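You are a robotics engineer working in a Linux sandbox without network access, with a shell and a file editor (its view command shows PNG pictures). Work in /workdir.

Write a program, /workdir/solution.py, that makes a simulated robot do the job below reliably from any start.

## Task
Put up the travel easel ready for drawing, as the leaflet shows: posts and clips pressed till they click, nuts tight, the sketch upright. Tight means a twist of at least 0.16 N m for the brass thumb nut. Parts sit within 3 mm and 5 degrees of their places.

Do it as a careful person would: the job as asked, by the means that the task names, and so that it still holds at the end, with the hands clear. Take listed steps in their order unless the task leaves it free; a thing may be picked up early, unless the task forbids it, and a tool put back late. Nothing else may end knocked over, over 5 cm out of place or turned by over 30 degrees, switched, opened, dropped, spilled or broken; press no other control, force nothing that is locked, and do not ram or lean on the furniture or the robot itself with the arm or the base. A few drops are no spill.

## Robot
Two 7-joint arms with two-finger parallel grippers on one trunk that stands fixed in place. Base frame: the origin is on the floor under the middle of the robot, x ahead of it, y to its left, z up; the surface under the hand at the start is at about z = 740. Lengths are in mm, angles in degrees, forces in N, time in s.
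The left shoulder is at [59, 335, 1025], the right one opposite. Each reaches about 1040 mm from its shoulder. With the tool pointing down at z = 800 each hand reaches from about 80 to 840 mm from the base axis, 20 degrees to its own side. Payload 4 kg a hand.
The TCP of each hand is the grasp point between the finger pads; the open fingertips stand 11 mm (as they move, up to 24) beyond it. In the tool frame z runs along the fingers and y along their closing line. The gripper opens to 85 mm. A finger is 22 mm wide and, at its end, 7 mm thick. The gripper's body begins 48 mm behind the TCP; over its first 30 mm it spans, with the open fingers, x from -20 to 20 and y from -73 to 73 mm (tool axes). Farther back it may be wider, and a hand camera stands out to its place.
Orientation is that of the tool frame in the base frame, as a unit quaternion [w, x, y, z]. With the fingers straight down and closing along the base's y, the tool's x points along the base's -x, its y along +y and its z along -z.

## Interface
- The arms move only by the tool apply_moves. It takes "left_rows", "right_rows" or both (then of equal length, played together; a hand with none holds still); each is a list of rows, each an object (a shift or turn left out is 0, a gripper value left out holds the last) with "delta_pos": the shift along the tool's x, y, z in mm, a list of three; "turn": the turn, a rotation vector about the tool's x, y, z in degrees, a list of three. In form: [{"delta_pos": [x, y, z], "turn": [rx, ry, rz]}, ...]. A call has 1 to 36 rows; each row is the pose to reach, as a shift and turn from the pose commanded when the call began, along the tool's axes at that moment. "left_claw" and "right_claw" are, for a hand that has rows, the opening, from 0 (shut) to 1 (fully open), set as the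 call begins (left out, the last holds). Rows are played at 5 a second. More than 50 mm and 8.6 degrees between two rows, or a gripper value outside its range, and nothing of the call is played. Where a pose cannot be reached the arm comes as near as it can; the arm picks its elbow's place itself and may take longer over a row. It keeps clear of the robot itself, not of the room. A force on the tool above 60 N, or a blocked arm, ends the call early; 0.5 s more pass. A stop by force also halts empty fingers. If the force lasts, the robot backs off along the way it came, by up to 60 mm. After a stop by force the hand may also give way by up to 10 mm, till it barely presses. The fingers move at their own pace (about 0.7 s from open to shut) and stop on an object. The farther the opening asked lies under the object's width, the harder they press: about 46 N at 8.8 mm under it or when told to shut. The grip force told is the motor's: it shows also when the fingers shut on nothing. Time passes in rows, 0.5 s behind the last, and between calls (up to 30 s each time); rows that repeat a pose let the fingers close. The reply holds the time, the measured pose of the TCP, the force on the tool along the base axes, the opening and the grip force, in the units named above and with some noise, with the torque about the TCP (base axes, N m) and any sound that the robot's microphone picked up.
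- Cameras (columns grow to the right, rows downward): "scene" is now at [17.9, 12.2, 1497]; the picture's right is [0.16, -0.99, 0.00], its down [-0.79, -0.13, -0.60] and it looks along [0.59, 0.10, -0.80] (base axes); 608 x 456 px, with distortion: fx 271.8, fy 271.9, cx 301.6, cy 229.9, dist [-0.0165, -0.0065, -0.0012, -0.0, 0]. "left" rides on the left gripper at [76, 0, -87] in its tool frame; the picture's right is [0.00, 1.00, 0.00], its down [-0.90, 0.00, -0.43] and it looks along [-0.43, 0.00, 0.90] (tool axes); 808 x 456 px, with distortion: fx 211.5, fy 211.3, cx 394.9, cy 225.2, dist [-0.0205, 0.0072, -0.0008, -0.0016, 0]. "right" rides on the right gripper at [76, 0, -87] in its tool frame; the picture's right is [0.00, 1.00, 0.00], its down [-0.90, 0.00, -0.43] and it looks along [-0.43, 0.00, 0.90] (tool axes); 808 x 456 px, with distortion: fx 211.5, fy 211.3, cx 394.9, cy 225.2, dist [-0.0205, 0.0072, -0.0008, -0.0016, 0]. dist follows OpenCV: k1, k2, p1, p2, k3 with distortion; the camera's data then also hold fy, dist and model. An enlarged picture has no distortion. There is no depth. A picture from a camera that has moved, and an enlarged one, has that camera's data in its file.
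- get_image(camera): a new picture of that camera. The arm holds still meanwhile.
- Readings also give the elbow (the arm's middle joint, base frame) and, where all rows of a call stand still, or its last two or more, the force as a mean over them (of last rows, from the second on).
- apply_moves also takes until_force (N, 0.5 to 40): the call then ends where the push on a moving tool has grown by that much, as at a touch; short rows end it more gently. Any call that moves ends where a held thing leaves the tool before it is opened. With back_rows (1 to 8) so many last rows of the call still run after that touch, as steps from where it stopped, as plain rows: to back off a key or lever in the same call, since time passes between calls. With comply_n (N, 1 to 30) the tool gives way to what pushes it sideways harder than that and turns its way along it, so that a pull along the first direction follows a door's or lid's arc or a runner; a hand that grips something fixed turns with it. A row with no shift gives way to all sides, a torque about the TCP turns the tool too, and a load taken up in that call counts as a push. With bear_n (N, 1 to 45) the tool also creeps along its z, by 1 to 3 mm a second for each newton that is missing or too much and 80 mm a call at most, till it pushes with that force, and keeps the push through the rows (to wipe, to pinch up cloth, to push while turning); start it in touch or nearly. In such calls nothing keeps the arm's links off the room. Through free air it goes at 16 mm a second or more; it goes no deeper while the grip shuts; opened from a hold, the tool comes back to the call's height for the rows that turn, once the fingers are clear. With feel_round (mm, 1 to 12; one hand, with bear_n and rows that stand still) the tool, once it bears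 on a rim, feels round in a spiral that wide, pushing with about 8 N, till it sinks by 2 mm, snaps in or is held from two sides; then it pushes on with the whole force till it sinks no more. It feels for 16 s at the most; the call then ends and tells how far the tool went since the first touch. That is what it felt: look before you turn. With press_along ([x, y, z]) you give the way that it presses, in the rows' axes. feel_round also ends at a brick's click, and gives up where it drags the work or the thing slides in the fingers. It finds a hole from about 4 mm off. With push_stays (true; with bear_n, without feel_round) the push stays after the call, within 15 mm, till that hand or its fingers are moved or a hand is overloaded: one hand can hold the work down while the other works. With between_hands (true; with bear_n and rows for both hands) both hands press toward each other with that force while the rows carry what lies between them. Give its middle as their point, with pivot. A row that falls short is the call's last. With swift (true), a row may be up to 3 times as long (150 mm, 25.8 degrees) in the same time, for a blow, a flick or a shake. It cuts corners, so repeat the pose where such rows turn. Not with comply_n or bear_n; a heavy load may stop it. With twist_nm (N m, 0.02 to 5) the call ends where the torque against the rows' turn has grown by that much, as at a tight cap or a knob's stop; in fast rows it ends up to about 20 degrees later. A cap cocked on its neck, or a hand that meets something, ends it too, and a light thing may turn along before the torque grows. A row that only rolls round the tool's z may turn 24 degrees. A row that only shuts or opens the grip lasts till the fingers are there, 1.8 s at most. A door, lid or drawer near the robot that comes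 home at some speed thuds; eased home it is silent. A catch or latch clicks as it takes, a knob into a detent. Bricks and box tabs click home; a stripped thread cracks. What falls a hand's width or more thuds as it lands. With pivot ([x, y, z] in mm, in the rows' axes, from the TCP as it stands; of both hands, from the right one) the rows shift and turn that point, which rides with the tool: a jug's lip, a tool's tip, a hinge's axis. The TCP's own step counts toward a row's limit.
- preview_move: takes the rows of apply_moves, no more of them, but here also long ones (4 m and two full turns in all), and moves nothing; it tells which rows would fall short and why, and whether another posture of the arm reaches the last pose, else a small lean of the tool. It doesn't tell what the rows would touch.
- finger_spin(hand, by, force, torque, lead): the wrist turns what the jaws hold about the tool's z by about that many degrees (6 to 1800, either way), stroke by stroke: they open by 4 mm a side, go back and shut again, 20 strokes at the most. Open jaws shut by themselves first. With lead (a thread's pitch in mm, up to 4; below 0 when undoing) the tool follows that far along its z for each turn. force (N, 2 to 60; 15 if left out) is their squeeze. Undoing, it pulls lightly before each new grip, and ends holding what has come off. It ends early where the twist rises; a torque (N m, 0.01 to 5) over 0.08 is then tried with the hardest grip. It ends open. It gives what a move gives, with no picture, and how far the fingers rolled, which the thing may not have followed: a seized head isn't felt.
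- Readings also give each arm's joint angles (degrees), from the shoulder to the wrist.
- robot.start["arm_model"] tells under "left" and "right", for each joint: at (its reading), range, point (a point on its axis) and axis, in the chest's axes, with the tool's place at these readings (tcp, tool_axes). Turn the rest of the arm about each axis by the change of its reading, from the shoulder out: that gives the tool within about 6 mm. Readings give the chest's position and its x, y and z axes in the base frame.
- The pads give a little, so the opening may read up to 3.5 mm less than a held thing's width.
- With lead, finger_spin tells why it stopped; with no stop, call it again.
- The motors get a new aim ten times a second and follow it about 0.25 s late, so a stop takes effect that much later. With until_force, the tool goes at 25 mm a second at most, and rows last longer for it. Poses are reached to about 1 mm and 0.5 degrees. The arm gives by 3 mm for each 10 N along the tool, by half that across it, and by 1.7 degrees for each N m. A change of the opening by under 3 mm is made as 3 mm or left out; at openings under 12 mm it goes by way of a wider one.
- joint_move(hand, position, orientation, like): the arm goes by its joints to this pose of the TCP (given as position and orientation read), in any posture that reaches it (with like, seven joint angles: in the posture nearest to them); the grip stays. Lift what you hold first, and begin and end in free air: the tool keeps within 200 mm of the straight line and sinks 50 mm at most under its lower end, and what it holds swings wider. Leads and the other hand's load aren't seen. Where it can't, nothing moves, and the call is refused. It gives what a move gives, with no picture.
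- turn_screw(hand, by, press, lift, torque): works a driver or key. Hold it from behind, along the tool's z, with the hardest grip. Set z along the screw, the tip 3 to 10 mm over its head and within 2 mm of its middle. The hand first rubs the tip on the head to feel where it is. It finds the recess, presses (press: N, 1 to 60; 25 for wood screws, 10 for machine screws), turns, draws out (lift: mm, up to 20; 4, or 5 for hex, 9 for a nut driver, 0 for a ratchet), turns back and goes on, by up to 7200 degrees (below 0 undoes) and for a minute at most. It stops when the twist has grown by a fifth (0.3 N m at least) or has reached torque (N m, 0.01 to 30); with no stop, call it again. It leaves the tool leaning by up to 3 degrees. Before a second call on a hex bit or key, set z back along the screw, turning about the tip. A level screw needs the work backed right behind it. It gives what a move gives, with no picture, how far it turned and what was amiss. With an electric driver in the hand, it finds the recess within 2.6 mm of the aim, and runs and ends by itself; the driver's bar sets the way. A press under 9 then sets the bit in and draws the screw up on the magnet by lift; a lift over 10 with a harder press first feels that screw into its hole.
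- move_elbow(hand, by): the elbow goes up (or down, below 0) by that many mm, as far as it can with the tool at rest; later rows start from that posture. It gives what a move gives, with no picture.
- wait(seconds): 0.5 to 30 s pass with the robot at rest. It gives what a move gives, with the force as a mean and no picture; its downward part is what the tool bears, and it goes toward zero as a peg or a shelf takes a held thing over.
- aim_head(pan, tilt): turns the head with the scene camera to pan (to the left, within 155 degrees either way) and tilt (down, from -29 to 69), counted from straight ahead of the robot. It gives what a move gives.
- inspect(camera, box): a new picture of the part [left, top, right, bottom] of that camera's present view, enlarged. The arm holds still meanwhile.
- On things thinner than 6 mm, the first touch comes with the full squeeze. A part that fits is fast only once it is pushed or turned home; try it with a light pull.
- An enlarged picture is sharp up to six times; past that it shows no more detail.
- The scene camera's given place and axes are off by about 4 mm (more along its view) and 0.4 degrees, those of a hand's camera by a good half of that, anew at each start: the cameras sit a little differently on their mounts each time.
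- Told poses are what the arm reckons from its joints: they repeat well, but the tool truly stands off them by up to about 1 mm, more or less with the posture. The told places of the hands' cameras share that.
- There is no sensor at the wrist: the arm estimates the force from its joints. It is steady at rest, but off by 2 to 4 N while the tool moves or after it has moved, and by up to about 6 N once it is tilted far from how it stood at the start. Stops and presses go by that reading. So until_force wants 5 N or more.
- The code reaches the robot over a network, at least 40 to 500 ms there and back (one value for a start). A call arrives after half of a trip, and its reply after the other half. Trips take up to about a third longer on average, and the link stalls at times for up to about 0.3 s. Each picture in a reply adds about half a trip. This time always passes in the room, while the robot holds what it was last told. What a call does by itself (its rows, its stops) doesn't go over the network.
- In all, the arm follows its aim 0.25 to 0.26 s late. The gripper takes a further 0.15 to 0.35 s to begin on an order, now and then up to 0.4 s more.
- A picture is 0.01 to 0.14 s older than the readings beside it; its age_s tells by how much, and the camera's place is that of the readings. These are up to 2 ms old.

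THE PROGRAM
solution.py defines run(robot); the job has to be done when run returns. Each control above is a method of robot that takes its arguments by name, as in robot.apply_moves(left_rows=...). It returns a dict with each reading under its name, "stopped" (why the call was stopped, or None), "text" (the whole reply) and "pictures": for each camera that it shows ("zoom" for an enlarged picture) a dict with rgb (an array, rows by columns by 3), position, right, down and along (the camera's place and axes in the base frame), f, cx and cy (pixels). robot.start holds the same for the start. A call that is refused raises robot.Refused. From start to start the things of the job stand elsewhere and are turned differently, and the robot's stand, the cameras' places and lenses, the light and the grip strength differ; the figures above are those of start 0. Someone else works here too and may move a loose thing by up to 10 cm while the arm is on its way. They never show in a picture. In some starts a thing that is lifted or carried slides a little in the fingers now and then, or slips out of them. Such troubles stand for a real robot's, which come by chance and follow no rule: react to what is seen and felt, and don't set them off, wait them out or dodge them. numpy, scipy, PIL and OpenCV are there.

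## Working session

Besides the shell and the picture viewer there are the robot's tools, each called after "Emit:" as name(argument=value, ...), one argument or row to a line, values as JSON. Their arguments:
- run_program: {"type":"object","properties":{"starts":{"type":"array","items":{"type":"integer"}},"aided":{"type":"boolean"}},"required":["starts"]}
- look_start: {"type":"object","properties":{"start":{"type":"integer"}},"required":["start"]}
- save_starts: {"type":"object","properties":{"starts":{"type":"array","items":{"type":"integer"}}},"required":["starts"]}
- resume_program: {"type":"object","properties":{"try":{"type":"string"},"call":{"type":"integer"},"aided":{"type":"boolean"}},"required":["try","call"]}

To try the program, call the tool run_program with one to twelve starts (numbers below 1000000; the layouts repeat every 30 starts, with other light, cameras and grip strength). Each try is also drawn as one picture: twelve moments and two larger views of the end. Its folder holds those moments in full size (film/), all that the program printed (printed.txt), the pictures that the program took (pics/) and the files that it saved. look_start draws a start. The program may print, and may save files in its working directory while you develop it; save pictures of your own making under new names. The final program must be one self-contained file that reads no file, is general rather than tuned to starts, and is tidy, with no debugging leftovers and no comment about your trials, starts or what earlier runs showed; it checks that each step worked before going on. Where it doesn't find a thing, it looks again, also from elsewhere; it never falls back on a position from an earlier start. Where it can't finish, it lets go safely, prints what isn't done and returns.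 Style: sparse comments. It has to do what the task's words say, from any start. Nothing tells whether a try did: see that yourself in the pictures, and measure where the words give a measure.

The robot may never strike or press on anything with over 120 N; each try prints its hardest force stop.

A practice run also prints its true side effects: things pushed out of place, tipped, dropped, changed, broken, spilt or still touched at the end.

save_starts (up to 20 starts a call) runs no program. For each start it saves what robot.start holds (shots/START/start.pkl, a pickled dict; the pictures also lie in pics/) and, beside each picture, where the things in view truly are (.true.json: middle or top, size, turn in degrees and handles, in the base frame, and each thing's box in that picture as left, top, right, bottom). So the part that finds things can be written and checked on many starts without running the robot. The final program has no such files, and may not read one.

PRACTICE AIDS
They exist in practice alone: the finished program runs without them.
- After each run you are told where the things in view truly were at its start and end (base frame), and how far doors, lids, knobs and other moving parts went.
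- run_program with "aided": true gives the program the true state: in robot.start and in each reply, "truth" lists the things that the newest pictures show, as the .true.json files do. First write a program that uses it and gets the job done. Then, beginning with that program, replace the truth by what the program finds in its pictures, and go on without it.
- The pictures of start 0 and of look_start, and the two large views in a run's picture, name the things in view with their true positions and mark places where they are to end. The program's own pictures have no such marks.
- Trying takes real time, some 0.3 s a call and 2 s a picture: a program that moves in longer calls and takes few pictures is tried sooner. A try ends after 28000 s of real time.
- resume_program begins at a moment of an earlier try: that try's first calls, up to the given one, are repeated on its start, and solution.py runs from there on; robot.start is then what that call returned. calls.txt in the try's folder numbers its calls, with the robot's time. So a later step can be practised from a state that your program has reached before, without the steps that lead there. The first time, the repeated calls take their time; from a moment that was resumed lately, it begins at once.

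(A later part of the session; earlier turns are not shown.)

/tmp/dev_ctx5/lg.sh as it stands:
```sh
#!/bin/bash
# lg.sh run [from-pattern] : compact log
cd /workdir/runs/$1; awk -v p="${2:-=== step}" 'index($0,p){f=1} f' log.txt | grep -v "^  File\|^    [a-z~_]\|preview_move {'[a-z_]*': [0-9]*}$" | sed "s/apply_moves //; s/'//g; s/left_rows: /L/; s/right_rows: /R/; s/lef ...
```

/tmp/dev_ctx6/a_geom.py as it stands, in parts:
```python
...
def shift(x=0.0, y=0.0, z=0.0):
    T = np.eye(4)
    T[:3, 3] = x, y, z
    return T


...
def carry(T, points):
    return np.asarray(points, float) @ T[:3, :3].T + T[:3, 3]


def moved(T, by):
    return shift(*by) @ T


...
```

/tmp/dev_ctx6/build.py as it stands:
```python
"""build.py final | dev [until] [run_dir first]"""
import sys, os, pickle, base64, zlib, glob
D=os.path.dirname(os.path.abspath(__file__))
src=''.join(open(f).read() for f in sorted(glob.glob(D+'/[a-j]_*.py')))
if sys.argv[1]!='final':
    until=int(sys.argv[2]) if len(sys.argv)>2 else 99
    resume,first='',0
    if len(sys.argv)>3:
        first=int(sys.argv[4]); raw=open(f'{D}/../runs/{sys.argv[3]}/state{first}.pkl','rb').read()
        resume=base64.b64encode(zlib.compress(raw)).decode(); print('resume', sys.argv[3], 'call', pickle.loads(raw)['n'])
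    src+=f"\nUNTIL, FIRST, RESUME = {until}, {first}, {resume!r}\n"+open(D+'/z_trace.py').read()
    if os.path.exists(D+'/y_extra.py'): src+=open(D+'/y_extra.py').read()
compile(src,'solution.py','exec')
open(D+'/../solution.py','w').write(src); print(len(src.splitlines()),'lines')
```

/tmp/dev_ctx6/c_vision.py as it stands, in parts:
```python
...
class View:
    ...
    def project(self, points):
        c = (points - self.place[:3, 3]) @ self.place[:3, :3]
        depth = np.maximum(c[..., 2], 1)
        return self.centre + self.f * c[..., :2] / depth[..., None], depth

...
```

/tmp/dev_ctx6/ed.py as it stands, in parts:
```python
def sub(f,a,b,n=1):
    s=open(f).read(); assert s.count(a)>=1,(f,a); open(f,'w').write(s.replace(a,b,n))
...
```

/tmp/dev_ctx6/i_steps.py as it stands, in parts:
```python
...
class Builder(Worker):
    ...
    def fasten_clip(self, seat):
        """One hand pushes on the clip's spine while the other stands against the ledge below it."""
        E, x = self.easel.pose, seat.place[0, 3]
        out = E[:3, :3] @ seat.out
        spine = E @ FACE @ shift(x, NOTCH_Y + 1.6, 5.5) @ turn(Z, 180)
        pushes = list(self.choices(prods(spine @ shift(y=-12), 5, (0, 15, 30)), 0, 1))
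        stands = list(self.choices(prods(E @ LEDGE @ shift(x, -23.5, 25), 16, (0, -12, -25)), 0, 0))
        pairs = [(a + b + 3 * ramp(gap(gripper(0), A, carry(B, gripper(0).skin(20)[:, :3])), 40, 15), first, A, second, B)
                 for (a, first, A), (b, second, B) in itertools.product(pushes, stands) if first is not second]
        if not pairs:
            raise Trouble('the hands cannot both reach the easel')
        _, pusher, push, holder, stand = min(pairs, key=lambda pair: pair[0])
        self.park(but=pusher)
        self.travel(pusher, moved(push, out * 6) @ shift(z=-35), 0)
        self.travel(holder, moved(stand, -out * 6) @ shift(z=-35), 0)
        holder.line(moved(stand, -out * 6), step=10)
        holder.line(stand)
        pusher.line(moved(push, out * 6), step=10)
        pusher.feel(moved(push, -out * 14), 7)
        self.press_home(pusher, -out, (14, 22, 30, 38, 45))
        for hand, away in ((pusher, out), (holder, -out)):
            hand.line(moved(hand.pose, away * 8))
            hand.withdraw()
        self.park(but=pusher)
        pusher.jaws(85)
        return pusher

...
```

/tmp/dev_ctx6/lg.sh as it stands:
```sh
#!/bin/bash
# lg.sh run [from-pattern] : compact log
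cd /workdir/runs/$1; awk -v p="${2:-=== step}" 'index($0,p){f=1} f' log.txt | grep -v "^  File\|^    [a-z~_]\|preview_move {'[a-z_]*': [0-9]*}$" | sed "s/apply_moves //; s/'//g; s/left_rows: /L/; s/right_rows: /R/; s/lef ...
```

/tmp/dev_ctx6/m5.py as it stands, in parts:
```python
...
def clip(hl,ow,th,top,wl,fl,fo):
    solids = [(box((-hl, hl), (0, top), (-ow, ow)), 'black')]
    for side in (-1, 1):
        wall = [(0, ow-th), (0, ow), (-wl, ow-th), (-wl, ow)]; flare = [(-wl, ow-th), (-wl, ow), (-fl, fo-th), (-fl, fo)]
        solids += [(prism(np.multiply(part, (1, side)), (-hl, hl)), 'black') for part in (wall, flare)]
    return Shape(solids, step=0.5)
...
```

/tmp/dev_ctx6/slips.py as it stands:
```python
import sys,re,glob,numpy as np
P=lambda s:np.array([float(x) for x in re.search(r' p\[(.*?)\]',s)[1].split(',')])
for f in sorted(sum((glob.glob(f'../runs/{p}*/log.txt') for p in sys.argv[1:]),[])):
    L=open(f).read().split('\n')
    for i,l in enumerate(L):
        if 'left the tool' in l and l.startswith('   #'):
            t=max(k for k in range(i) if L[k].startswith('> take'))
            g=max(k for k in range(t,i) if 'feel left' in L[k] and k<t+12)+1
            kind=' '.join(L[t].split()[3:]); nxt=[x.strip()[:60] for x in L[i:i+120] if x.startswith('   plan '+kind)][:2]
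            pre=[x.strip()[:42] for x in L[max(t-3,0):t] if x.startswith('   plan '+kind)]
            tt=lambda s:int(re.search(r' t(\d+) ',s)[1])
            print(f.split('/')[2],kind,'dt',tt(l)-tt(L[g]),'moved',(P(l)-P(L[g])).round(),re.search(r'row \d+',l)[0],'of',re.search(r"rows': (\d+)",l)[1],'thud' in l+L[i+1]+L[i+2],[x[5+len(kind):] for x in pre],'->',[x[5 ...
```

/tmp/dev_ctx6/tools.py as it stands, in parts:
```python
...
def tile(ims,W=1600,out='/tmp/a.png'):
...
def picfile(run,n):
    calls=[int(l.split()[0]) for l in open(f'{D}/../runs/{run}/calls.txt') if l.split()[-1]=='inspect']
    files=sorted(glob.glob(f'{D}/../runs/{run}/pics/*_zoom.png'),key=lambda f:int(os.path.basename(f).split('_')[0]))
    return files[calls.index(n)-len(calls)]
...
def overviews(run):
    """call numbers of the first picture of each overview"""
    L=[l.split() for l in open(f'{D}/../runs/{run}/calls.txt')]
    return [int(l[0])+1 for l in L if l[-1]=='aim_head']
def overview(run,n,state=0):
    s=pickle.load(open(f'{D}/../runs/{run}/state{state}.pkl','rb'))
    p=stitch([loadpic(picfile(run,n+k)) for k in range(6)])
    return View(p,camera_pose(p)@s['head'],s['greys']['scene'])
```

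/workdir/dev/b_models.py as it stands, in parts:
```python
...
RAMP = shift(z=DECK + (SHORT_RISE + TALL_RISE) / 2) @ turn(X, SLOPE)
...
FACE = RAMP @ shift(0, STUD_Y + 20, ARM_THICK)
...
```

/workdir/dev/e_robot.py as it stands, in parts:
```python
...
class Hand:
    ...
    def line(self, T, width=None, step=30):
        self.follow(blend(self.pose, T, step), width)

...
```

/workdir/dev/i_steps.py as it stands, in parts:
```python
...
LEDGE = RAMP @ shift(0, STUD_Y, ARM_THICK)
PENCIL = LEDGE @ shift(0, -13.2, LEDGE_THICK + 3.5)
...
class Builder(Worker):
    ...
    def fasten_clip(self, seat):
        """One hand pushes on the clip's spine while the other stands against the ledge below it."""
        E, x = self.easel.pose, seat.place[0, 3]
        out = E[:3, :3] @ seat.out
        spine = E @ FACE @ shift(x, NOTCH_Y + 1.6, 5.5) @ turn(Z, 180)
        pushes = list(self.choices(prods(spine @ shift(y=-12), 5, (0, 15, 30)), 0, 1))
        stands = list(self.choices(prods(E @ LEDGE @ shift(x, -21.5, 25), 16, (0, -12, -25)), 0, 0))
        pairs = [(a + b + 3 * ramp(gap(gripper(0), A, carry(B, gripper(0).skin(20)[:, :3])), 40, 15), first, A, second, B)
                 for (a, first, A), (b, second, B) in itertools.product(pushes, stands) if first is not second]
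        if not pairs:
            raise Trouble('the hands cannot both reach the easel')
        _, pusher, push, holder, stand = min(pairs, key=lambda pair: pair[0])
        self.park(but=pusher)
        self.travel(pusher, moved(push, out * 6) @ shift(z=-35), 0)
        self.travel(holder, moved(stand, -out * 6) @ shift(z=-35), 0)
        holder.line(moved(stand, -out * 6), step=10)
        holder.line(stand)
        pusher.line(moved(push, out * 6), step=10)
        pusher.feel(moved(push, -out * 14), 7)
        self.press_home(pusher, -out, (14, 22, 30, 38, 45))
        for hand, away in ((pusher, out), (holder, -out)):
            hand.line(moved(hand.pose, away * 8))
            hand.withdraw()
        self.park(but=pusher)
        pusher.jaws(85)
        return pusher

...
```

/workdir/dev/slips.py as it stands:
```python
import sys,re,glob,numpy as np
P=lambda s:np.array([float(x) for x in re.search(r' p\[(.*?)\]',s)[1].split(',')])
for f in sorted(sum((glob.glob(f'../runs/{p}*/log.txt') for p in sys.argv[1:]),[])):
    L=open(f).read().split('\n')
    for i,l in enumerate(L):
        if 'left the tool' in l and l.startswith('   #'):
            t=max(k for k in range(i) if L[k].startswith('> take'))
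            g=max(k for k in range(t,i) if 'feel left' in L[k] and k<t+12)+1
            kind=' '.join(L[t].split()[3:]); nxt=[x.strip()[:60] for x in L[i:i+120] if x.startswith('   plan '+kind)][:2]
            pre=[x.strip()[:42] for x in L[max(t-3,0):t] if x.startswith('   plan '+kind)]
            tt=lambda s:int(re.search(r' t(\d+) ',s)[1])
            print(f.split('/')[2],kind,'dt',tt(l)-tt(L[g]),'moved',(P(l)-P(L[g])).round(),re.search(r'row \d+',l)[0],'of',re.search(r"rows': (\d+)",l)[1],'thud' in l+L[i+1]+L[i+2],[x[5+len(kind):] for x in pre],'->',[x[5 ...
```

```bash
cd /workdir/dev; python3 - <<'E'
from ed import *
sub('i_steps.py','shift(x, -21.5, 25)','shift(x, -23.5, 25)')
sub('i_steps.py','holder.line(stand)','holder.line(moved(stand, out * 2.5))')
E
timeout 500 python3 dry.py 023_start55 023_start7 022_start2; python3 build.py dev; python3 -c "
from tools import *
print('rail',740+22+30+6,'board',carry(FACE,(0,78.5,-1)),'pad',carry(FACE,(0,74,10.5)),'ledge',carry(LEDGE,(0,-1,12.5)),'arm',carry(RAMP,(0,3,22)), 'nut',carry(LEDGE,(0,0,24.5)),'pencil',PENCIL[:3,3])"
```

```text
023_start55 0 0 4 8' 1 0 0 13' 3 5' 2 0 2 5' 4' 0 1 | j [ 81  74  54 127  83 106 143] minJ2 10 jm 1 short 0 30s 
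023_start7 0 0 8' 13' 1 1 0 1 0 1 2 0 1 7' 0 0 0 | j [ 87  84  71 128  73 103 124] minJ2 12 jm 2 short 0 24s 
022_start2 0 0 4 7' 1 0 5 7 0 0 2 0 7' 9'' 0 0 0 | j [ 86  91  91 135  82 112 120] minJ2 13 jm 4 short 0 26s 
2065 lines
rail 798 board [  0.    22.11 110.13] pad [  0.    13.17 118.65] ledge [  0.   -73.78  80.31] arm [  0.    -6.58 104.92] nut [  0.   -77.94  91.61] pencil [  0.   -88.64  83.31]
```

Emit:
run_program(
  starts=[12,13,14,16,17,48,20,21],
)

```text
start 12: the program ran to its end; ended at 1874 s after 653 calls; force stops 0; side effects: none; picture: runs/024_start12/film.png
truly, at the start (base frame, mm): travel easel base middle [558.0, 123.0, 751.0], turned -89.0 degrees; easel cross rail middle [533.0, 341.0, 746.0], turned 7.0 degrees; sloping easel arm middle [585.0, -97.0, 762.0], turned -87.0 degrees; sloping easel arm middle [578.0, -141.0, 762.0], turned -87.0 degrees; easel ledge middle [616.0, 415.0, 752.0], turned 1.0 degrees; notched plywood board middle [675.0, 562.0, 824.0], turned -15.0 degrees; spiral drawing pad middle [660.0, 510.0, 820.0], turned -15.0 degrees; green drafting pencil middle [427.0, 136.0, 756.0], turned -91.0 degrees; blue gum eraser middle [366.0, -84.0, 753.0], turned 31.0 degrees; sealed sepia bottle middle [492.0, -299.0, 776.0], turned -162.0 degrees; short easel post middle [574.0, -340.0, 750.0], turned -159.0 degrees; short easel post middle [707.0, 67.0, 750.0], turned 51.0 degrees; tall easel post middle [580.0, -211.0, 804.0], turned -4.0 degrees; tall easel post middle [628.0, -215.0, 804.0], turned -94.0 degrees; brass thumb nut middle [401.0, -220.0, 746.0], turned 28.0 degrees; brass thumb nut middle [424.0, -116.0, 746.0], turned -71.0 degrees
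truly, at the end (base frame, mm): travel easel base middle [559.0, 124.0, 751.0], turned -89.0 degrees; easel cross rail middle [626.0, 161.0, 798.0], turned -89.0 degrees; sloping easel arm middle [548.0, 275.0, 845.0], turned -89.0 degrees; sloping easel arm middle [554.0, 45.0, 845.0], turned -89.0 degrees; easel ledge middle [483.0, 158.0, 820.0], turned -89.0 degrees; notched plywood board middle [579.0, 162.0, 850.0], turned -89.0 degrees; spiral drawing pad middle [693.0, 578.0, 766.0], turned -15.0 degrees; green drafting pencil middle [427.0, 136.0, 756.0], turned -91.0 degrees; blue gum eraser middle [366.0, -84.0, 753.0], turned 31.0 degrees; sealed sepia bottle middle [492.0, -299.0, 776.0], turned -162.0 degrees; short easel post middle [487.0, 274.0, 774.0], turned -89.0 degrees; short easel post middle [493.0, 44.0, 774.0], turned -89.0 degrees; tall easel post middle [623.0, 277.0, 806.0], turned -88.0 degrees; tall easel post middle [629.0, 47.0, 806.0], turned -89.0 degrees; brass thumb nut middle [482.0, 44.0, 832.0], turned 52.0 degrees; brass thumb nut middle [477.0, 273.0, 832.0], turned -160.0 degrees
the rail: the rail is not where it was
the pad: the pad slipped out
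the pad: the pad is not to be seen
the pad: the pad is not to be seen
the pad: the pad is not to be seen
the pad: the pad is not to be seen
the pad: the pad is not to be seen
the pad: the pad is not to be seen
the pad: the pad is not to be seen
Not done: the pad, the left clip, the right clip, the eraser, the bottle, the pencil.
on easel: 11, calls 653, real 2261 s

start 13: the program ran to its end; ended at 2060 s after 891 calls; force stops 0; side effects: none; picture: runs/024_start13/film.png
truly, at the start (base frame, mm): travel easel base middle [504.0, -3.0, 751.0], turned -98.0 degrees; easel cross rail middle [510.0, 224.0, 746.0], turned 7.0 degrees; sloping easel arm middle [270.0, -74.0, 762.0], turned -180.0 degrees; sloping easel arm middle [478.0, -252.0, 762.0], turned -90.0 degrees; easel ledge middle [463.0, 312.0, 752.0], turned 1.0 degrees; notched plywood board middle [412.0, 455.0, 824.0], turned -5.0 degrees; spiral drawing pad middle [407.0, 401.0, 820.0], turned -5.0 degrees; green drafting pencil middle [338.0, 60.0, 756.0], turned -87.0 degrees; blue gum eraser middle [293.0, -328.0, 753.0], turned -148.0 degrees; sealed sepia bottle middle [676.0, -402.0, 776.0], turned -153.0 degrees; short easel post middle [635.0, -238.0, 750.0], turned 44.0 degrees; short easel post middle [406.0, -420.0, 750.0], turned 112.0 degrees; tall easel post middle [458.0, -306.0, 804.0], turned 2.0 degrees; tall easel post middle [506.0, -305.0, 804.0], turned -88.0 degrees; brass thumb nut middle [326.0, -146.0, 746.0], turned 128.0 degrees; brass thumb nut middle [295.0, -243.0, 746.0], turned 111.0 degrees
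truly, at the end (base frame, mm): travel easel base middle [498.0, 1.0, 751.0], turned -95.0 degrees; easel cross rail middle [569.0, 30.0, 798.0], turned -95.0 degrees; sloping easel arm middle [504.0, 152.0, 845.0], turned -95.0 degrees; sloping easel arm middle [485.0, -77.0, 845.0], turned -95.0 degrees; easel ledge middle [427.0, 43.0, 820.0], turned -95.0 degrees; notched plywood board middle [522.0, 34.0, 850.0], turned -95.0 degrees; spiral drawing pad middle [513.0, 35.0, 859.0], turned -95.0 degrees; green drafting pencil middle [338.0, 63.0, 756.0], turned -87.0 degrees; blue gum eraser middle [435.0, -238.0, 747.0], turned 156.0 degrees; sealed sepia bottle middle [420.0, -134.0, 784.0], turned -153.0 degrees; short easel post middle [443.0, 157.0, 774.0], turned -95.0 degrees; short easel post middle [424.0, -72.0, 774.0], turned -95.0 degrees; tall easel post middle [579.0, 145.0, 806.0], turned -95.0 degrees; tall easel post middle [559.0, -84.0, 806.0], turned -95.0 degrees; brass thumb nut middle [433.0, 158.0, 832.0], turned 154.0 degrees; brass thumb nut middle [414.0, -71.0, 832.0], turned 145.0 degrees
dropped clip [ 615. -298.  812.] E [312. 148.  72.]
the left clip: the clip slipped out
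dropped clip [ 594. -221.  935.] E [243. 117. 195.]
the right clip: the clip slipped out
dropped eraser [ 420. -193.  853.] E [235. -60. 115.]
the eraser: the eraser slipped out
dropped bottle [ 420. -135.  855.] E [177. -66. 115.]
the bottle: the bottle slipped out
dropped pencil [338.  61. 820.] E [ -11. -166.   80.]
the pencil: the pencil slipped out
the pencil: the pencil is not to be seen
the pencil: the pencil is not to be seen
the pencil: the pencil is not to be seen
the pencil: the pencil is not to be seen
the pencil: the pencil is not to be seen
the pencil: the pencil is not to be seen
the pencil: the pencil is not to be seen
Not done: the pencil.
on easel: 16, calls 891, real 2341 s

start 14: the program ran to its end; ended at 1729 s after 732 calls; force stops 0; side effects: none; picture: runs/024_start14/film.png
truly, at the start (base frame, mm): travel easel base middle [469.0, 147.0, 751.0], turned -89.0 degrees; easel cross rail middle [417.0, 361.0, 746.0], turned -173.0 degrees; sloping easel arm middle [265.0, -50.0, 762.0], turned 178.0 degrees; sloping easel arm middle [429.0, -105.0, 762.0], turned -90.0 degrees; easel ledge middle [497.0, 448.0, 752.0], turned -2.0 degrees; notched plywood board middle [547.0, 578.0, 824.0], turned 7.0 degrees; spiral drawing pad middle [553.0, 524.0, 820.0], turned 7.0 degrees; green drafting pencil middle [321.0, 187.0, 756.0], turned -103.0 degrees; blue gum eraser middle [615.0, 65.0, 753.0], turned 23.0 degrees; sealed sepia bottle middle [374.0, -325.0, 776.0], turned 117.0 degrees; short easel post middle [302.0, -249.0, 750.0], turned 14.0 degrees; short easel post middle [619.0, 141.0, 750.0], turned -95.0 degrees; tall easel post middle [479.0, -171.0, 804.0], turned -13.0 degrees; tall easel post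 middle [525.0, -182.0, 804.0], turned -103.0 degrees; brass thumb nut middle [431.0, -352.0, 746.0], turned -135.0 degrees; brass thumb nut middle [449.0, -61.0, 746.0], turned 66.0 degrees
truly, at the end (base frame, mm): travel easel base middle [473.0, 146.0, 751.0], turned -84.0 degrees; easel cross rail middle [538.0, 189.0, 798.0], turned 96.0 degrees; sloping easel arm middle [451.0, 296.0, 845.0], turned -84.0 degrees; sloping easel arm middle [474.0, 67.0, 845.0], turned -84.0 degrees; easel ledge middle [395.0, 174.0, 820.0], turned -84.0 degrees; notched plywood board middle [491.0, 184.0, 850.0], turned -84.0 degrees; spiral drawing pad middle [482.0, 184.0, 859.0], turned -84.0 degrees; green drafting pencil middle [381.0, 172.0, 824.0], turned -84.0 degrees; blue gum eraser middle [482.0, 116.0, 747.0], turned 157.0 degrees; sealed sepia bottle middle [421.0, -1.0, 784.0], turned 85.0 degrees; short easel post middle [413.0, 61.0, 774.0], turned -85.0 degrees; short easel post middle [391.0, 290.0, 774.0], turned -84.0 degrees; tall easel post middle [526.0, 303.0, 806.0], turned -84.0 degrees; tall easel post middle [549.0, 74.0, 806.0], turned -84.0 degrees; brass thumb nut middle [403.0, 59.0, 832.0], turned -73.0 degrees; brass thumb nut middle [380.0, 288.0, 832.0], turned 60.0 degrees
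the right arm: the easel is not where it was
the board: the board slipped out
dropped clip [ 357. -168.  964.] E [ 336. -146.  224.]
the left clip: the clip slipped out
the right clip: the clip cannot be gripped
the right clip: the clip cannot be gripped
the right clip: the clip cannot be gripped
the right clip: the clip cannot be gripped
the right clip: the clip cannot be gripped
the right clip: the clip cannot be gripped
the right clip: the clip cannot be gripped
the right clip: the clip cannot be gripped
FAILED the right clip
dropped eraser [580.  50. 942.] E [142.  98. 202.]
the eraser: the eraser slipped out
the eraser: it is not in its place
the eraser: the eraser is not where it was
the eraser: it is not in its place
the eraser: the eraser is not where it was
the eraser: it is not in its place
the eraser: it is not in its place
dropped bottle [422.  -1. 856.] E [177. -67. 116.]
the bottle: the bottle slipped out
dropped pencil [342. 183. 879.] E [ -14. -128.  139.]
the pencil: the pencil slipped out
The easel is ready.
on easel: 16, calls 732, real 2095 s

start 16: the program ran to its end; ended at 1921 s after 849 calls; force stops 0; side effects: none; picture: runs/024_start16/film.png
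truly, at the start (base frame, mm): travel easel base middle [610.0, 50.0, 751.0], turned -87.0 degrees; easel cross rail middle [561.0, 267.0, 746.0], turned 0.0 degrees; sloping easel arm middle [578.0, -150.0, 762.0], turned -90.0 degrees; sloping easel arm middle [534.0, -197.0, 762.0], turned -92.0 degrees; easel ledge middle [496.0, 339.0, 752.0], turned 2.0 degrees; notched plywood board middle [531.0, 504.0, 824.0], turned -22.0 degrees; spiral drawing pad middle [510.0, 455.0, 820.0], turned -22.0 degrees; green drafting pencil middle [447.0, 54.0, 756.0], turned -70.0 degrees; blue gum eraser middle [390.0, 77.0, 753.0], turned -94.0 degrees; sealed sepia bottle middle [713.0, -322.0, 776.0], turned -168.0 degrees; short easel post middle [623.0, -428.0, 750.0], turned -169.0 degrees; short easel post middle [424.0, -101.0, 750.0], turned 37.0 degrees; tall easel post middle [553.0, -253.0, 804.0], turned -3.0 degrees; tall easel post middle [601.0, -255.0, 804.0], turned -93.0 degrees; brass thumb nut middle [433.0, 211.0, 746.0], turned 23.0 degrees; brass thumb nut middle [406.0, -182.0, 746.0], turned -113.0 degrees
truly, at the end (base frame, mm): travel easel base middle [608.0, 52.0, 751.0], turned -86.0 degrees; easel cross rail middle [673.0, 92.0, 798.0], turned 94.0 degrees; sloping easel arm middle [589.0, 202.0, 845.0], turned -86.0 degrees; sloping easel arm middle [607.0, -28.0, 845.0], turned -86.0 degrees; easel ledge middle [530.0, 82.0, 820.0], turned -86.0 degrees; notched plywood board middle [626.0, 90.0, 850.0], turned -86.0 degrees; spiral drawing pad middle [617.0, 90.0, 859.0], turned -86.0 degrees; green drafting pencil middle [516.0, 80.0, 824.0], turned -86.0 degrees; blue gum eraser middle [604.0, -90.0, 763.0], turned 4.0 degrees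; sealed sepia bottle middle [553.0, -94.0, 784.0], turned 158.0 degrees; short easel post middle [546.0, -32.0, 774.0], turned -86.0 degrees; short easel post middle [528.0, 197.0, 774.0], turned -86.0 degrees; tall easel post middle [664.0, 207.0, 806.0], turned -86.0 degrees; tall easel post middle [681.0, -22.0, 806.0], turned -85.0 degrees; brass thumb nut middle [518.0, 196.0, 832.0], turned -132.0 degrees; brass thumb nut middle [536.0, -33.0, 832.0], turned -77.0 degrees
the ledge: the ledge slipped out
the pad: the pad slipped out
dropped clip [ 505. -344.  827.] E [ 424. -125.   87.]
the left clip: the clip slipped out
the left clip: the clip did not come between the fingers
dropped clip [ 376. -269.  827.] E [ 339. -255.   89.]
the right clip: the clip slipped out
the right clip: the clip is not to be seen
the right clip: the clip is not to be seen
the right clip: the clip is not to be seen
the right clip: the clip is not to be seen
the right clip: the clip is not to be seen
the right clip: the clip is not to be seen
the right clip: the clip is not to be seen
FAILED the right clip
dropped eraser [603. -90. 898.] E [178. -14. 158.]
the eraser: the eraser slipped out
dropped pencil [517.  81. 878.] E [ -1. -88. 138.]
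the pencil: the pencil slipped out
The easel is ready.
on easel: 16, calls 849, real 2273 s

start 17: the program ran to its end; ended at 1407 s after 520 calls; force stops 0; side effects: none; picture: runs/024_start17/film.png
truly, at the start (base frame, mm): travel easel base middle [572.0, 112.0, 751.0], turned -95.0 degrees; easel cross rail middle [547.0, 327.0, 746.0], turned -2.0 degrees; sloping easel arm middle [591.0, -98.0, 762.0], turned -86.0 degrees; sloping easel arm middle [404.0, -373.0, 762.0], turned 24.0 degrees; easel ledge middle [582.0, 417.0, 752.0], turned 8.0 degrees; notched plywood board middle [654.0, 554.0, 824.0], turned 5.0 degrees; spiral drawing pad middle [658.0, 501.0, 820.0], turned 5.0 degrees; green drafting pencil middle [430.0, 203.0, 756.0], turned -99.0 degrees; blue gum eraser middle [431.0, -43.0, 753.0], turned 162.0 degrees; sealed sepia bottle middle [708.0, -335.0, 776.0], turned -29.0 degrees; short easel post middle [655.0, -156.0, 750.0], turned 36.0 degrees; short easel post middle [721.0, 60.0, 750.0], turned 12.0 degrees; tall easel post middle [555.0, -229.0, 804.0], turned 4.0 degrees; tall easel post middle [603.0, -225.0, 804.0], turned -86.0 degrees; brass thumb nut middle [419.0, -222.0, 746.0], turned 62.0 degrees; brass thumb nut middle [490.0, -415.0, 746.0], turned 59.0 degrees
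truly, at the end (base frame, mm): travel easel base middle [571.0, 114.0, 751.0], turned -96.0 degrees; easel cross rail middle [643.0, 143.0, 798.0], turned -96.0 degrees; sloping easel arm middle [580.0, 265.0, 845.0], turned -96.0 degrees; sloping easel arm middle [556.0, 37.0, 845.0], turned -96.0 degrees; easel ledge middle [500.0, 158.0, 820.0], turned -96.0 degrees; notched plywood board middle [596.0, 147.0, 850.0], turned -96.0 degrees; spiral drawing pad middle [587.0, 150.0, 859.0], turned -96.0 degrees; green drafting pencil middle [485.0, 160.0, 824.0], turned -96.0 degrees; blue gum eraser middle [541.0, -25.0, 763.0], turned -6.0 degrees; sealed sepia bottle middle [490.0, -19.0, 784.0], turned -131.0 degrees; short easel post middle [520.0, 272.0, 774.0], turned -96.0 degrees; short easel post middle [495.0, 43.0, 774.0], turned -96.0 degrees; tall easel post middle [655.0, 257.0, 806.0], turned -96.0 degrees; tall easel post middle [630.0, 29.0, 806.0], turned -96.0 degrees; brass thumb nut middle [485.0, 45.0, 832.0], turned 95.0 degrees; brass thumb nut middle [509.0, 273.0, 832.0], turned -26.0 degrees
the right nut: the nut cannot be gripped
dropped clip [ 547. -299.  839.] E [449.  15.  99.]
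the right clip: the clip slipped out
dropped bottle [ 692. -313.  856.] E [448. 166. 116.]
the bottle: the bottle slipped out
The easel is ready.
on easel: 17, calls 520, real 1931 s

start 48: the program ran to its end; ended at 4292 s after 920 calls; force stops 0; side effects: none; picture: runs/024_start48/film.png
truly, at the start (base frame, mm): travel easel base middle [570.0, -41.0, 751.0], turned -90.0 degrees; easel cross rail middle [543.0, 170.0, 746.0], turned -6.0 degrees; sloping easel arm middle [540.0, -254.0, 762.0], turned -97.0 degrees; sloping easel arm middle [578.0, -302.0, 762.0], turned -90.0 degrees; easel ledge middle [566.0, 249.0, 752.0], turned 0.0 degrees; notched plywood board middle [647.0, 372.0, 824.0], turned -7.0 degrees; spiral drawing pad middle [639.0, 319.0, 820.0], turned -7.0 degrees; green drafting pencil middle [405.0, -29.0, 756.0], turned -92.0 degrees; blue gum eraser middle [389.0, -311.0, 753.0], turned 91.0 degrees; sealed sepia bottle middle [612.0, -513.0, 776.0], turned -59.0 degrees; short easel post middle [376.0, -248.0, 750.0], turned -158.0 degrees; short easel post middle [661.0, -435.0, 750.0], turned 35.0 degrees; tall easel post middle [558.0, -351.0, 804.0], turned 0.0 degrees; tall easel post middle [606.0, -351.0, 804.0], turned -90.0 degrees; brass thumb nut middle [410.0, -181.0, 746.0], turned -101.0 degrees; brass thumb nut middle [578.0, -442.0, 746.0], turned -45.0 degrees
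truly, at the end (base frame, mm): travel easel base middle [570.0, -48.0, 751.0], turned -89.0 degrees; easel cross rail middle [638.0, -11.0, 798.0], turned 91.0 degrees; sloping easel arm middle [553.0, 62.0, 839.0], turned -119.0 degrees; sloping easel arm middle [564.0, -129.0, 846.0], turned -87.0 degrees; easel ledge middle [495.0, -16.0, 822.0], turned -89.0 degrees; notched plywood board middle [591.0, -9.0, 850.0], turned -90.0 degrees; spiral drawing pad middle [582.0, -4.0, 859.0], turned -90.0 degrees; green drafting pencil middle [481.0, -15.0, 826.0], turned -89.0 degrees; blue gum eraser middle [561.0, -265.0, 747.0], turned 38.0 degrees; sealed sepia bottle middle [514.0, -247.0, 755.0], turned 95.0 degrees; short easel post middle [500.0, 102.0, 774.0], turned -89.0 degrees; short easel post middle [503.0, -128.0, 774.0], turned -89.0 degrees; tall easel post middle [639.0, -126.0, 806.0], turned -90.0 degrees; tall easel post middle [636.0, 104.0, 806.0], turned -89.0 degrees; brass thumb nut middle [492.0, -132.0, 834.0], turned -139.0 degrees; brass thumb nut middle [490.0, 98.0, 832.0], turned -138.0 degrees
the right nut: the nut slipped out
the right nut: it is not in its place
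the right nut: it is not in its place
the right nut: it is not in its place
the right nut: it is not in its place
the right nut: it is not in its place
the right nut: it is not in its place
the right nut: it is not in its place
FAILED the right nut
the board: it is not in its place
the pad: it is not in its place
dropped clip [ 755. -296.  798.] E [288. 178.  58.]
the left clip: the clip slipped out
the right clip: it is not in its place
the right clip: it is not in its place
the right clip: the easel is not where it was
the right clip: it is not in its place
the right clip: it is not in its place
the right clip: it is not in its place
the right clip: it is not in its place
the right clip: it is not in its place
FAILED the right clip
dropped eraser [ 529. -210.  810.] E [198. -43.  70.]
the eraser: the eraser slipped out
the eraser: the eraser is not where it was
the eraser: it is not in its place
dropped bottle [ 507. -190.  812.] E [177. -66.  71.]
the bottle: the bottle slipped out
the bottle: the bottle cannot be gripped
the bottle: the bottle cannot be gripped
the bottle: the bottle cannot be gripped
the bottle: the bottle cannot be gripped
the bottle: the bottle cannot be gripped
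the bottle: the bottle cannot be gripped
the bottle: the bottle cannot be gripped
FAILED the bottle
dropped pencil [481. -14. 878.] E [ -1. -89. 138.]
the pencil: the pencil slipped out
The easel is ready.
on easel: 14, calls 920, real 5800 s

start 20: the program ran to its end; ended at 2245 s after 892 calls; force stops 0; side effects: none; picture: runs/024_start20/film.png
truly, at the start (base frame, mm): travel easel base middle [605.0, 72.0, 751.0], turned -77.0 degrees; easel cross rail middle [364.0, 197.0, 746.0], turned -95.0 degrees; sloping easel arm middle [583.0, -139.0, 762.0], turned -90.0 degrees; sloping easel arm middle [431.0, -366.0, 762.0], turned 15.0 degrees; easel ledge middle [637.0, 337.0, 752.0], turned 9.0 degrees; notched plywood board middle [584.0, 513.0, 824.0], turned 5.0 degrees; spiral drawing pad middle [588.0, 459.0, 820.0], turned 5.0 degrees; green drafting pencil middle [445.0, 119.0, 756.0], turned -84.0 degrees; blue gum eraser middle [506.0, -377.0, 753.0], turned 86.0 degrees; sealed sepia bottle middle [780.0, -335.0, 776.0], turned -164.0 degrees; short easel post middle [709.0, -182.0, 750.0], turned 22.0 degrees; short easel post middle [712.0, -447.0, 750.0], turned -132.0 degrees; tall easel post middle [556.0, -265.0, 804.0], turned 0.0 degrees; tall easel post middle [604.0, -265.0, 804.0], turned -90.0 degrees; brass thumb nut middle [368.0, 21.0, 746.0], turned 123.0 degrees; brass thumb nut middle [601.0, -181.0, 746.0], turned -147.0 degrees
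truly, at the end (base frame, mm): travel easel base middle [611.0, 70.0, 751.0], turned -74.0 degrees; easel cross rail middle [666.0, 123.0, 798.0], turned 106.0 degrees; sloping easel arm middle [626.0, -8.0, 845.0], turned -74.0 degrees; sloping easel arm middle [562.0, 213.0, 845.0], turned -74.0 degrees; easel ledge middle [529.0, 83.0, 820.0], turned -74.0 degrees; notched plywood board middle [621.0, 110.0, 850.0], turned -74.0 degrees; spiral drawing pad middle [612.0, 107.0, 859.0], turned -74.0 degrees; green drafting pencil middle [514.0, 79.0, 824.0], turned -74.0 degrees; blue gum eraser middle [635.0, -71.0, 763.0], turned 16.0 degrees; sealed sepia bottle middle [741.0, -254.0, 755.0], turned -172.0 degrees; short easel post middle [504.0, 196.0, 774.0], turned -74.0 degrees; short easel post middle [567.0, -25.0, 774.0], turned -74.0 degrees; tall easel post middle [634.0, 234.0, 806.0], turned -74.0 degrees; tall easel post middle [698.0, 12.0, 806.0], turned -74.0 degrees; brass thumb nut middle [557.0, -28.0, 832.0], turned -143.0 degrees; brass thumb nut middle [494.0, 193.0, 832.0], turned -49.0 degrees
the right short post: the short post did not come between the fingers
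the right short post: the short post slipped out
the right arm: the arm slipped out
dropped clip [ 650. -170.  789.] E [275. -26.  51.]
the left clip: the clip slipped out
dropped clip [ 434. -141.  794.] E [ 191. -229.   57.]
the right clip: the clip slipped out
dropped bottle [ 780. -335.  833.] E [471.  52.  93.]
the bottle: the bottle slipped out
the bottle: the bottle is not to be seen
the bottle: the bottle is not to be seen
the bottle: the bottle is not to be seen
the bottle: the bottle is not to be seen
the bottle: the bottle is not to be seen
the bottle: the bottle is not to be seen
the bottle: the bottle is not to be seen
FAILED the bottle
The easel is ready.
on easel: 16, calls 892, real 2903 s

start 21: the program ran to its end; ended at 1491 s after 589 calls; force stops 0; side effects: none; picture: runs/024_start21/film.png
truly, at the start (base frame, mm): travel easel base middle [512.0, -2.0, 751.0], turned -91.0 degrees; easel cross rail middle [588.0, 210.0, 746.0], turned -4.0 degrees; sloping easel arm middle [540.0, -198.0, 762.0], turned -90.0 degrees; sloping easel arm middle [542.0, -252.0, 762.0], turned -89.0 degrees; easel ledge middle [508.0, 306.0, 752.0], turned 6.0 degrees; notched plywood board middle [610.0, 464.0, 824.0], turned -9.0 degrees; spiral drawing pad middle [601.0, 411.0, 820.0], turned -9.0 degrees; green drafting pencil middle [382.0, 10.0, 756.0], turned -89.0 degrees; blue gum eraser middle [369.0, -371.0, 753.0], turned 73.0 degrees; sealed sepia bottle middle [737.0, -297.0, 776.0], turned -124.0 degrees; short easel post middle [673.0, -33.0, 750.0], turned 71.0 degrees; short easel post middle [341.0, -296.0, 750.0], turned 57.0 degrees; tall easel post middle [504.0, -305.0, 804.0], turned 2.0 degrees; tall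 easel post middle [551.0, -304.0, 804.0], turned -88.0 degrees; brass thumb nut middle [346.0, -188.0, 746.0], turned 138.0 degrees; brass thumb nut middle [322.0, 37.0, 746.0], turned -9.0 degrees
truly, at the end (base frame, mm): travel easel base middle [509.0, 0.0, 751.0], turned -91.0 degrees; easel cross rail middle [578.0, 34.0, 798.0], turned 89.0 degrees; sloping easel arm middle [505.0, 151.0, 845.0], turned -91.0 degrees; sloping easel arm middle [500.0, -79.0, 845.0], turned -91.0 degrees; easel ledge middle [435.0, 37.0, 820.0], turned -91.0 degrees; notched plywood board middle [530.0, 35.0, 850.0], turned -91.0 degrees; spiral drawing pad middle [521.0, 35.0, 859.0], turned -91.0 degrees; green drafting pencil middle [411.0, 8.0, 744.0], turned -91.0 degrees; blue gum eraser middle [491.0, -142.0, 763.0], turned -1.0 degrees; sealed sepia bottle middle [440.0, -139.0, 784.0], turned 23.0 degrees; short easel post middle [444.0, 152.0, 774.0], turned -91.0 degrees; short easel post middle [439.0, -78.0, 774.0], turned -91.0 degrees; tall easel post middle [580.0, 149.0, 806.0], turned -91.0 degrees; tall easel post middle [575.0, -81.0, 806.0], turned -91.0 degrees; brass thumb nut middle [429.0, -78.0, 832.0], turned -168.0 degrees; brass thumb nut middle [434.0, 152.0, 832.0], turned -122.0 degrees
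dropped clip [ 662. -113.  851.] E [146. 151. 111.]
the right clip: the clip slipped out
the eraser: the eraser is not in the hand as it was taken
dropped pencil [381.  10. 821.] E [  28. -127.   81.]
the pencil: the pencil slipped out
the pencil: the pencil cannot be gripped
the pencil: the pencil cannot be gripped
the pencil: the pencil cannot be gripped
the pencil: the pencil cannot be gripped
the pencil: the pencil cannot be gripped
the pencil: the pencil cannot be gripped
the pencil: the pencil cannot be gripped
Not done: the pencil.
on easel: 16, calls 589, real 1903 s
```

```bash
cd /workdir/dev; python3 slips.py 024; ./lg.sh 024_start12 "=== step 11" 200 | head -24; python3 - <<'E'
from tools import *
run='024_start12'; v=overview(run,overviews(run)[-1])
im=np.clip(v.image*140,0,255).astype('u1')[...,::-1]
uv=v.project(np.array([693,560,766.]))[0].astype(int); print(uv,im.shape)
a=im[max(uv[1]-170,0):uv[1]+200,max(uv[0]-250,0):uv[0]+300]; a=cv2.resize(a,None,fx=1.4,fy=1.4,interpolation=cv2.INTER_CUBIC)
L=[int(l.split()[0]) for l in open(f'../runs/{run}/calls.txt') if l.split()[-1]=='inspect']
n=[x for x in L if x>overviews(run)[-1]+5][0]
tile([a,cv2.imread(picfile(run,n))])
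E
```

```text
024_start12 pad dt 4 moved [ -0.  -0. 173.] row 4 of 18 False [' at [662. 513. 746.] cost 0.2 0.0s'] -> []
024_start14 board dt 1 moved [-0.  0. 35.] row 5 of 5 False [' at [548. 577. 746.] cost 1.6 0.'] -> [' at [547. 576. 746.] cost 1.8 ']
024_start16 ledge dt 3 moved [ -0.  -2. 144.] row 4 of 18 False [' at [496. 341. 740.] cost 0.9 0.'] -> [' at [503. 319. 740.] cost 1.4 ']
024_start16 pad dt 2 moved [ 0.  0. 35.] row 5 of 5 False [' at [512. 459. 746.] cost 0.4 0.0s'] -> [' at [511. 458. 746.] cost 0.4 0.']
024_start20 short post dt 4 moved [-91. 176.  80.] row 8 of 19 False [' at [ 679. -507.  750.] cos'] -> [' at [ 646. -339.  750.] c', ' at [456. -38. 750.] cost']
024_start20 arm dt 3 moved [  3.  10. 123.] row 4 of 10 False [' at [ 580. -139.  740.] cost 1.1 0'] -> [' at [ 579. -135.  740.] cost 1.0', ' at [ 579. -134.  740.] cost 1.1']
=== step 11 the pad call 306 real 1290
> put the pad
   plan pad at [662. 513. 746.] cost 0.2 0.0s [(0, 1, L, 15, 0.1, 0.1)]
> take left pad  
> send_home left
   #308 {L16, claw: 1.0} t976 p[399.2,569.5,1031.0] F[0.3,1.9,-0.9] w84.7 g0.1 j[-51,17,-21,90,6,74,20]
   #310 {L9, claw: 1.0} t979 p[638.6,515.1,959.1] F[1.0,1.5,-1.0] w84.7 g0.1 j[-37,39,-28,73,10,59,28]
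   #312 {L5, claw: 0.22} t981 p[646.5,513.5,923.8] F[-0.3,1.9,0.3] w18.8 g0.1 j[-37,42,-28,75,12,54,25]
   #313 {L14, until_force: 9} t985 p[655.6,509.9,891.5] F[-1.4,0.9,-2.7] w18.8 g0.0 j[-36,45,-27,76,13,50,25]
     feel left -0.6
   #314 {L1, claw: 0.0} t987 p[655.7,510.1,891.6] F[-1.3,1.2,-2.7] w8.7 g37.5 j[-36,45,-27,76,13,50,25]
   #315 {L5} t989 p[655.3,509.7,926.5] F[0.6,0.8,-4.0] w8.7 g38.1 j[-36,43,-27,73,12,55,26]
     fits 0.85/0.47 0.85/0.47 0.64/0.47 0.64/0.47 0.85/0.47 0.78/0.47
     took True [-33.   -4.1 142. ] r[-89.6 -11.7 -11.8]
> insert left the pad
   #317 {L18} t991 p[655.2,510.0,1064.6] F[0.4,2.0,0.8] w0.0 g30.7 j[-34,38,-28,55,10,77,27] STOP stopped in row 4 (left hand): the held thing left the tool; the commanded pose is now the measured one
! insert: the pad slipped out
> check the pad
   #319 {L13, claw: 1.0} t994 p[570.8,110.9,1051.1] F[0.5,2.3,1.5] w84.7 g0.1 j[-8,38,-47,64,14,80,57]
> measure_easel  
     fits 0.86/0.94 0.87/0.94 0.37/0.90 0.46/0.83 0.85/0.94 0.41/0.90
     easel [556.9 162.4 739.9] r[  0.1  -0.  -88.6]
     fits 0.86/0.94 0.87/0.94 0.37/0.90 0.46/0.83 0.85/0.94 0.41/0.90 0.50/0.00 0.50/0.00 0.86/0.00 0.71/0.00 0.66/0.00 0.65/0.00 0.88/0.00
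     check the pad off inf [-0.1 -0.2  0.1  0.1 -0.2 -0.1] 0.88 0.0
[421 346] (887, 1769, 3)Traceback (most recent call last):
  File "/workdir/dev/slips.py", line 8, in <module>
    g=max(k for k in range(t,i) if 'feel left' in L[k] and k<t+12)+1
      ~~~^^^^^^^^^^^^^^^^^^^^^^^^^^^^^^^^^^^^^^^^^^^^^^^^^^^^^^^^^
ValueError: max() iterable argument is empty
```

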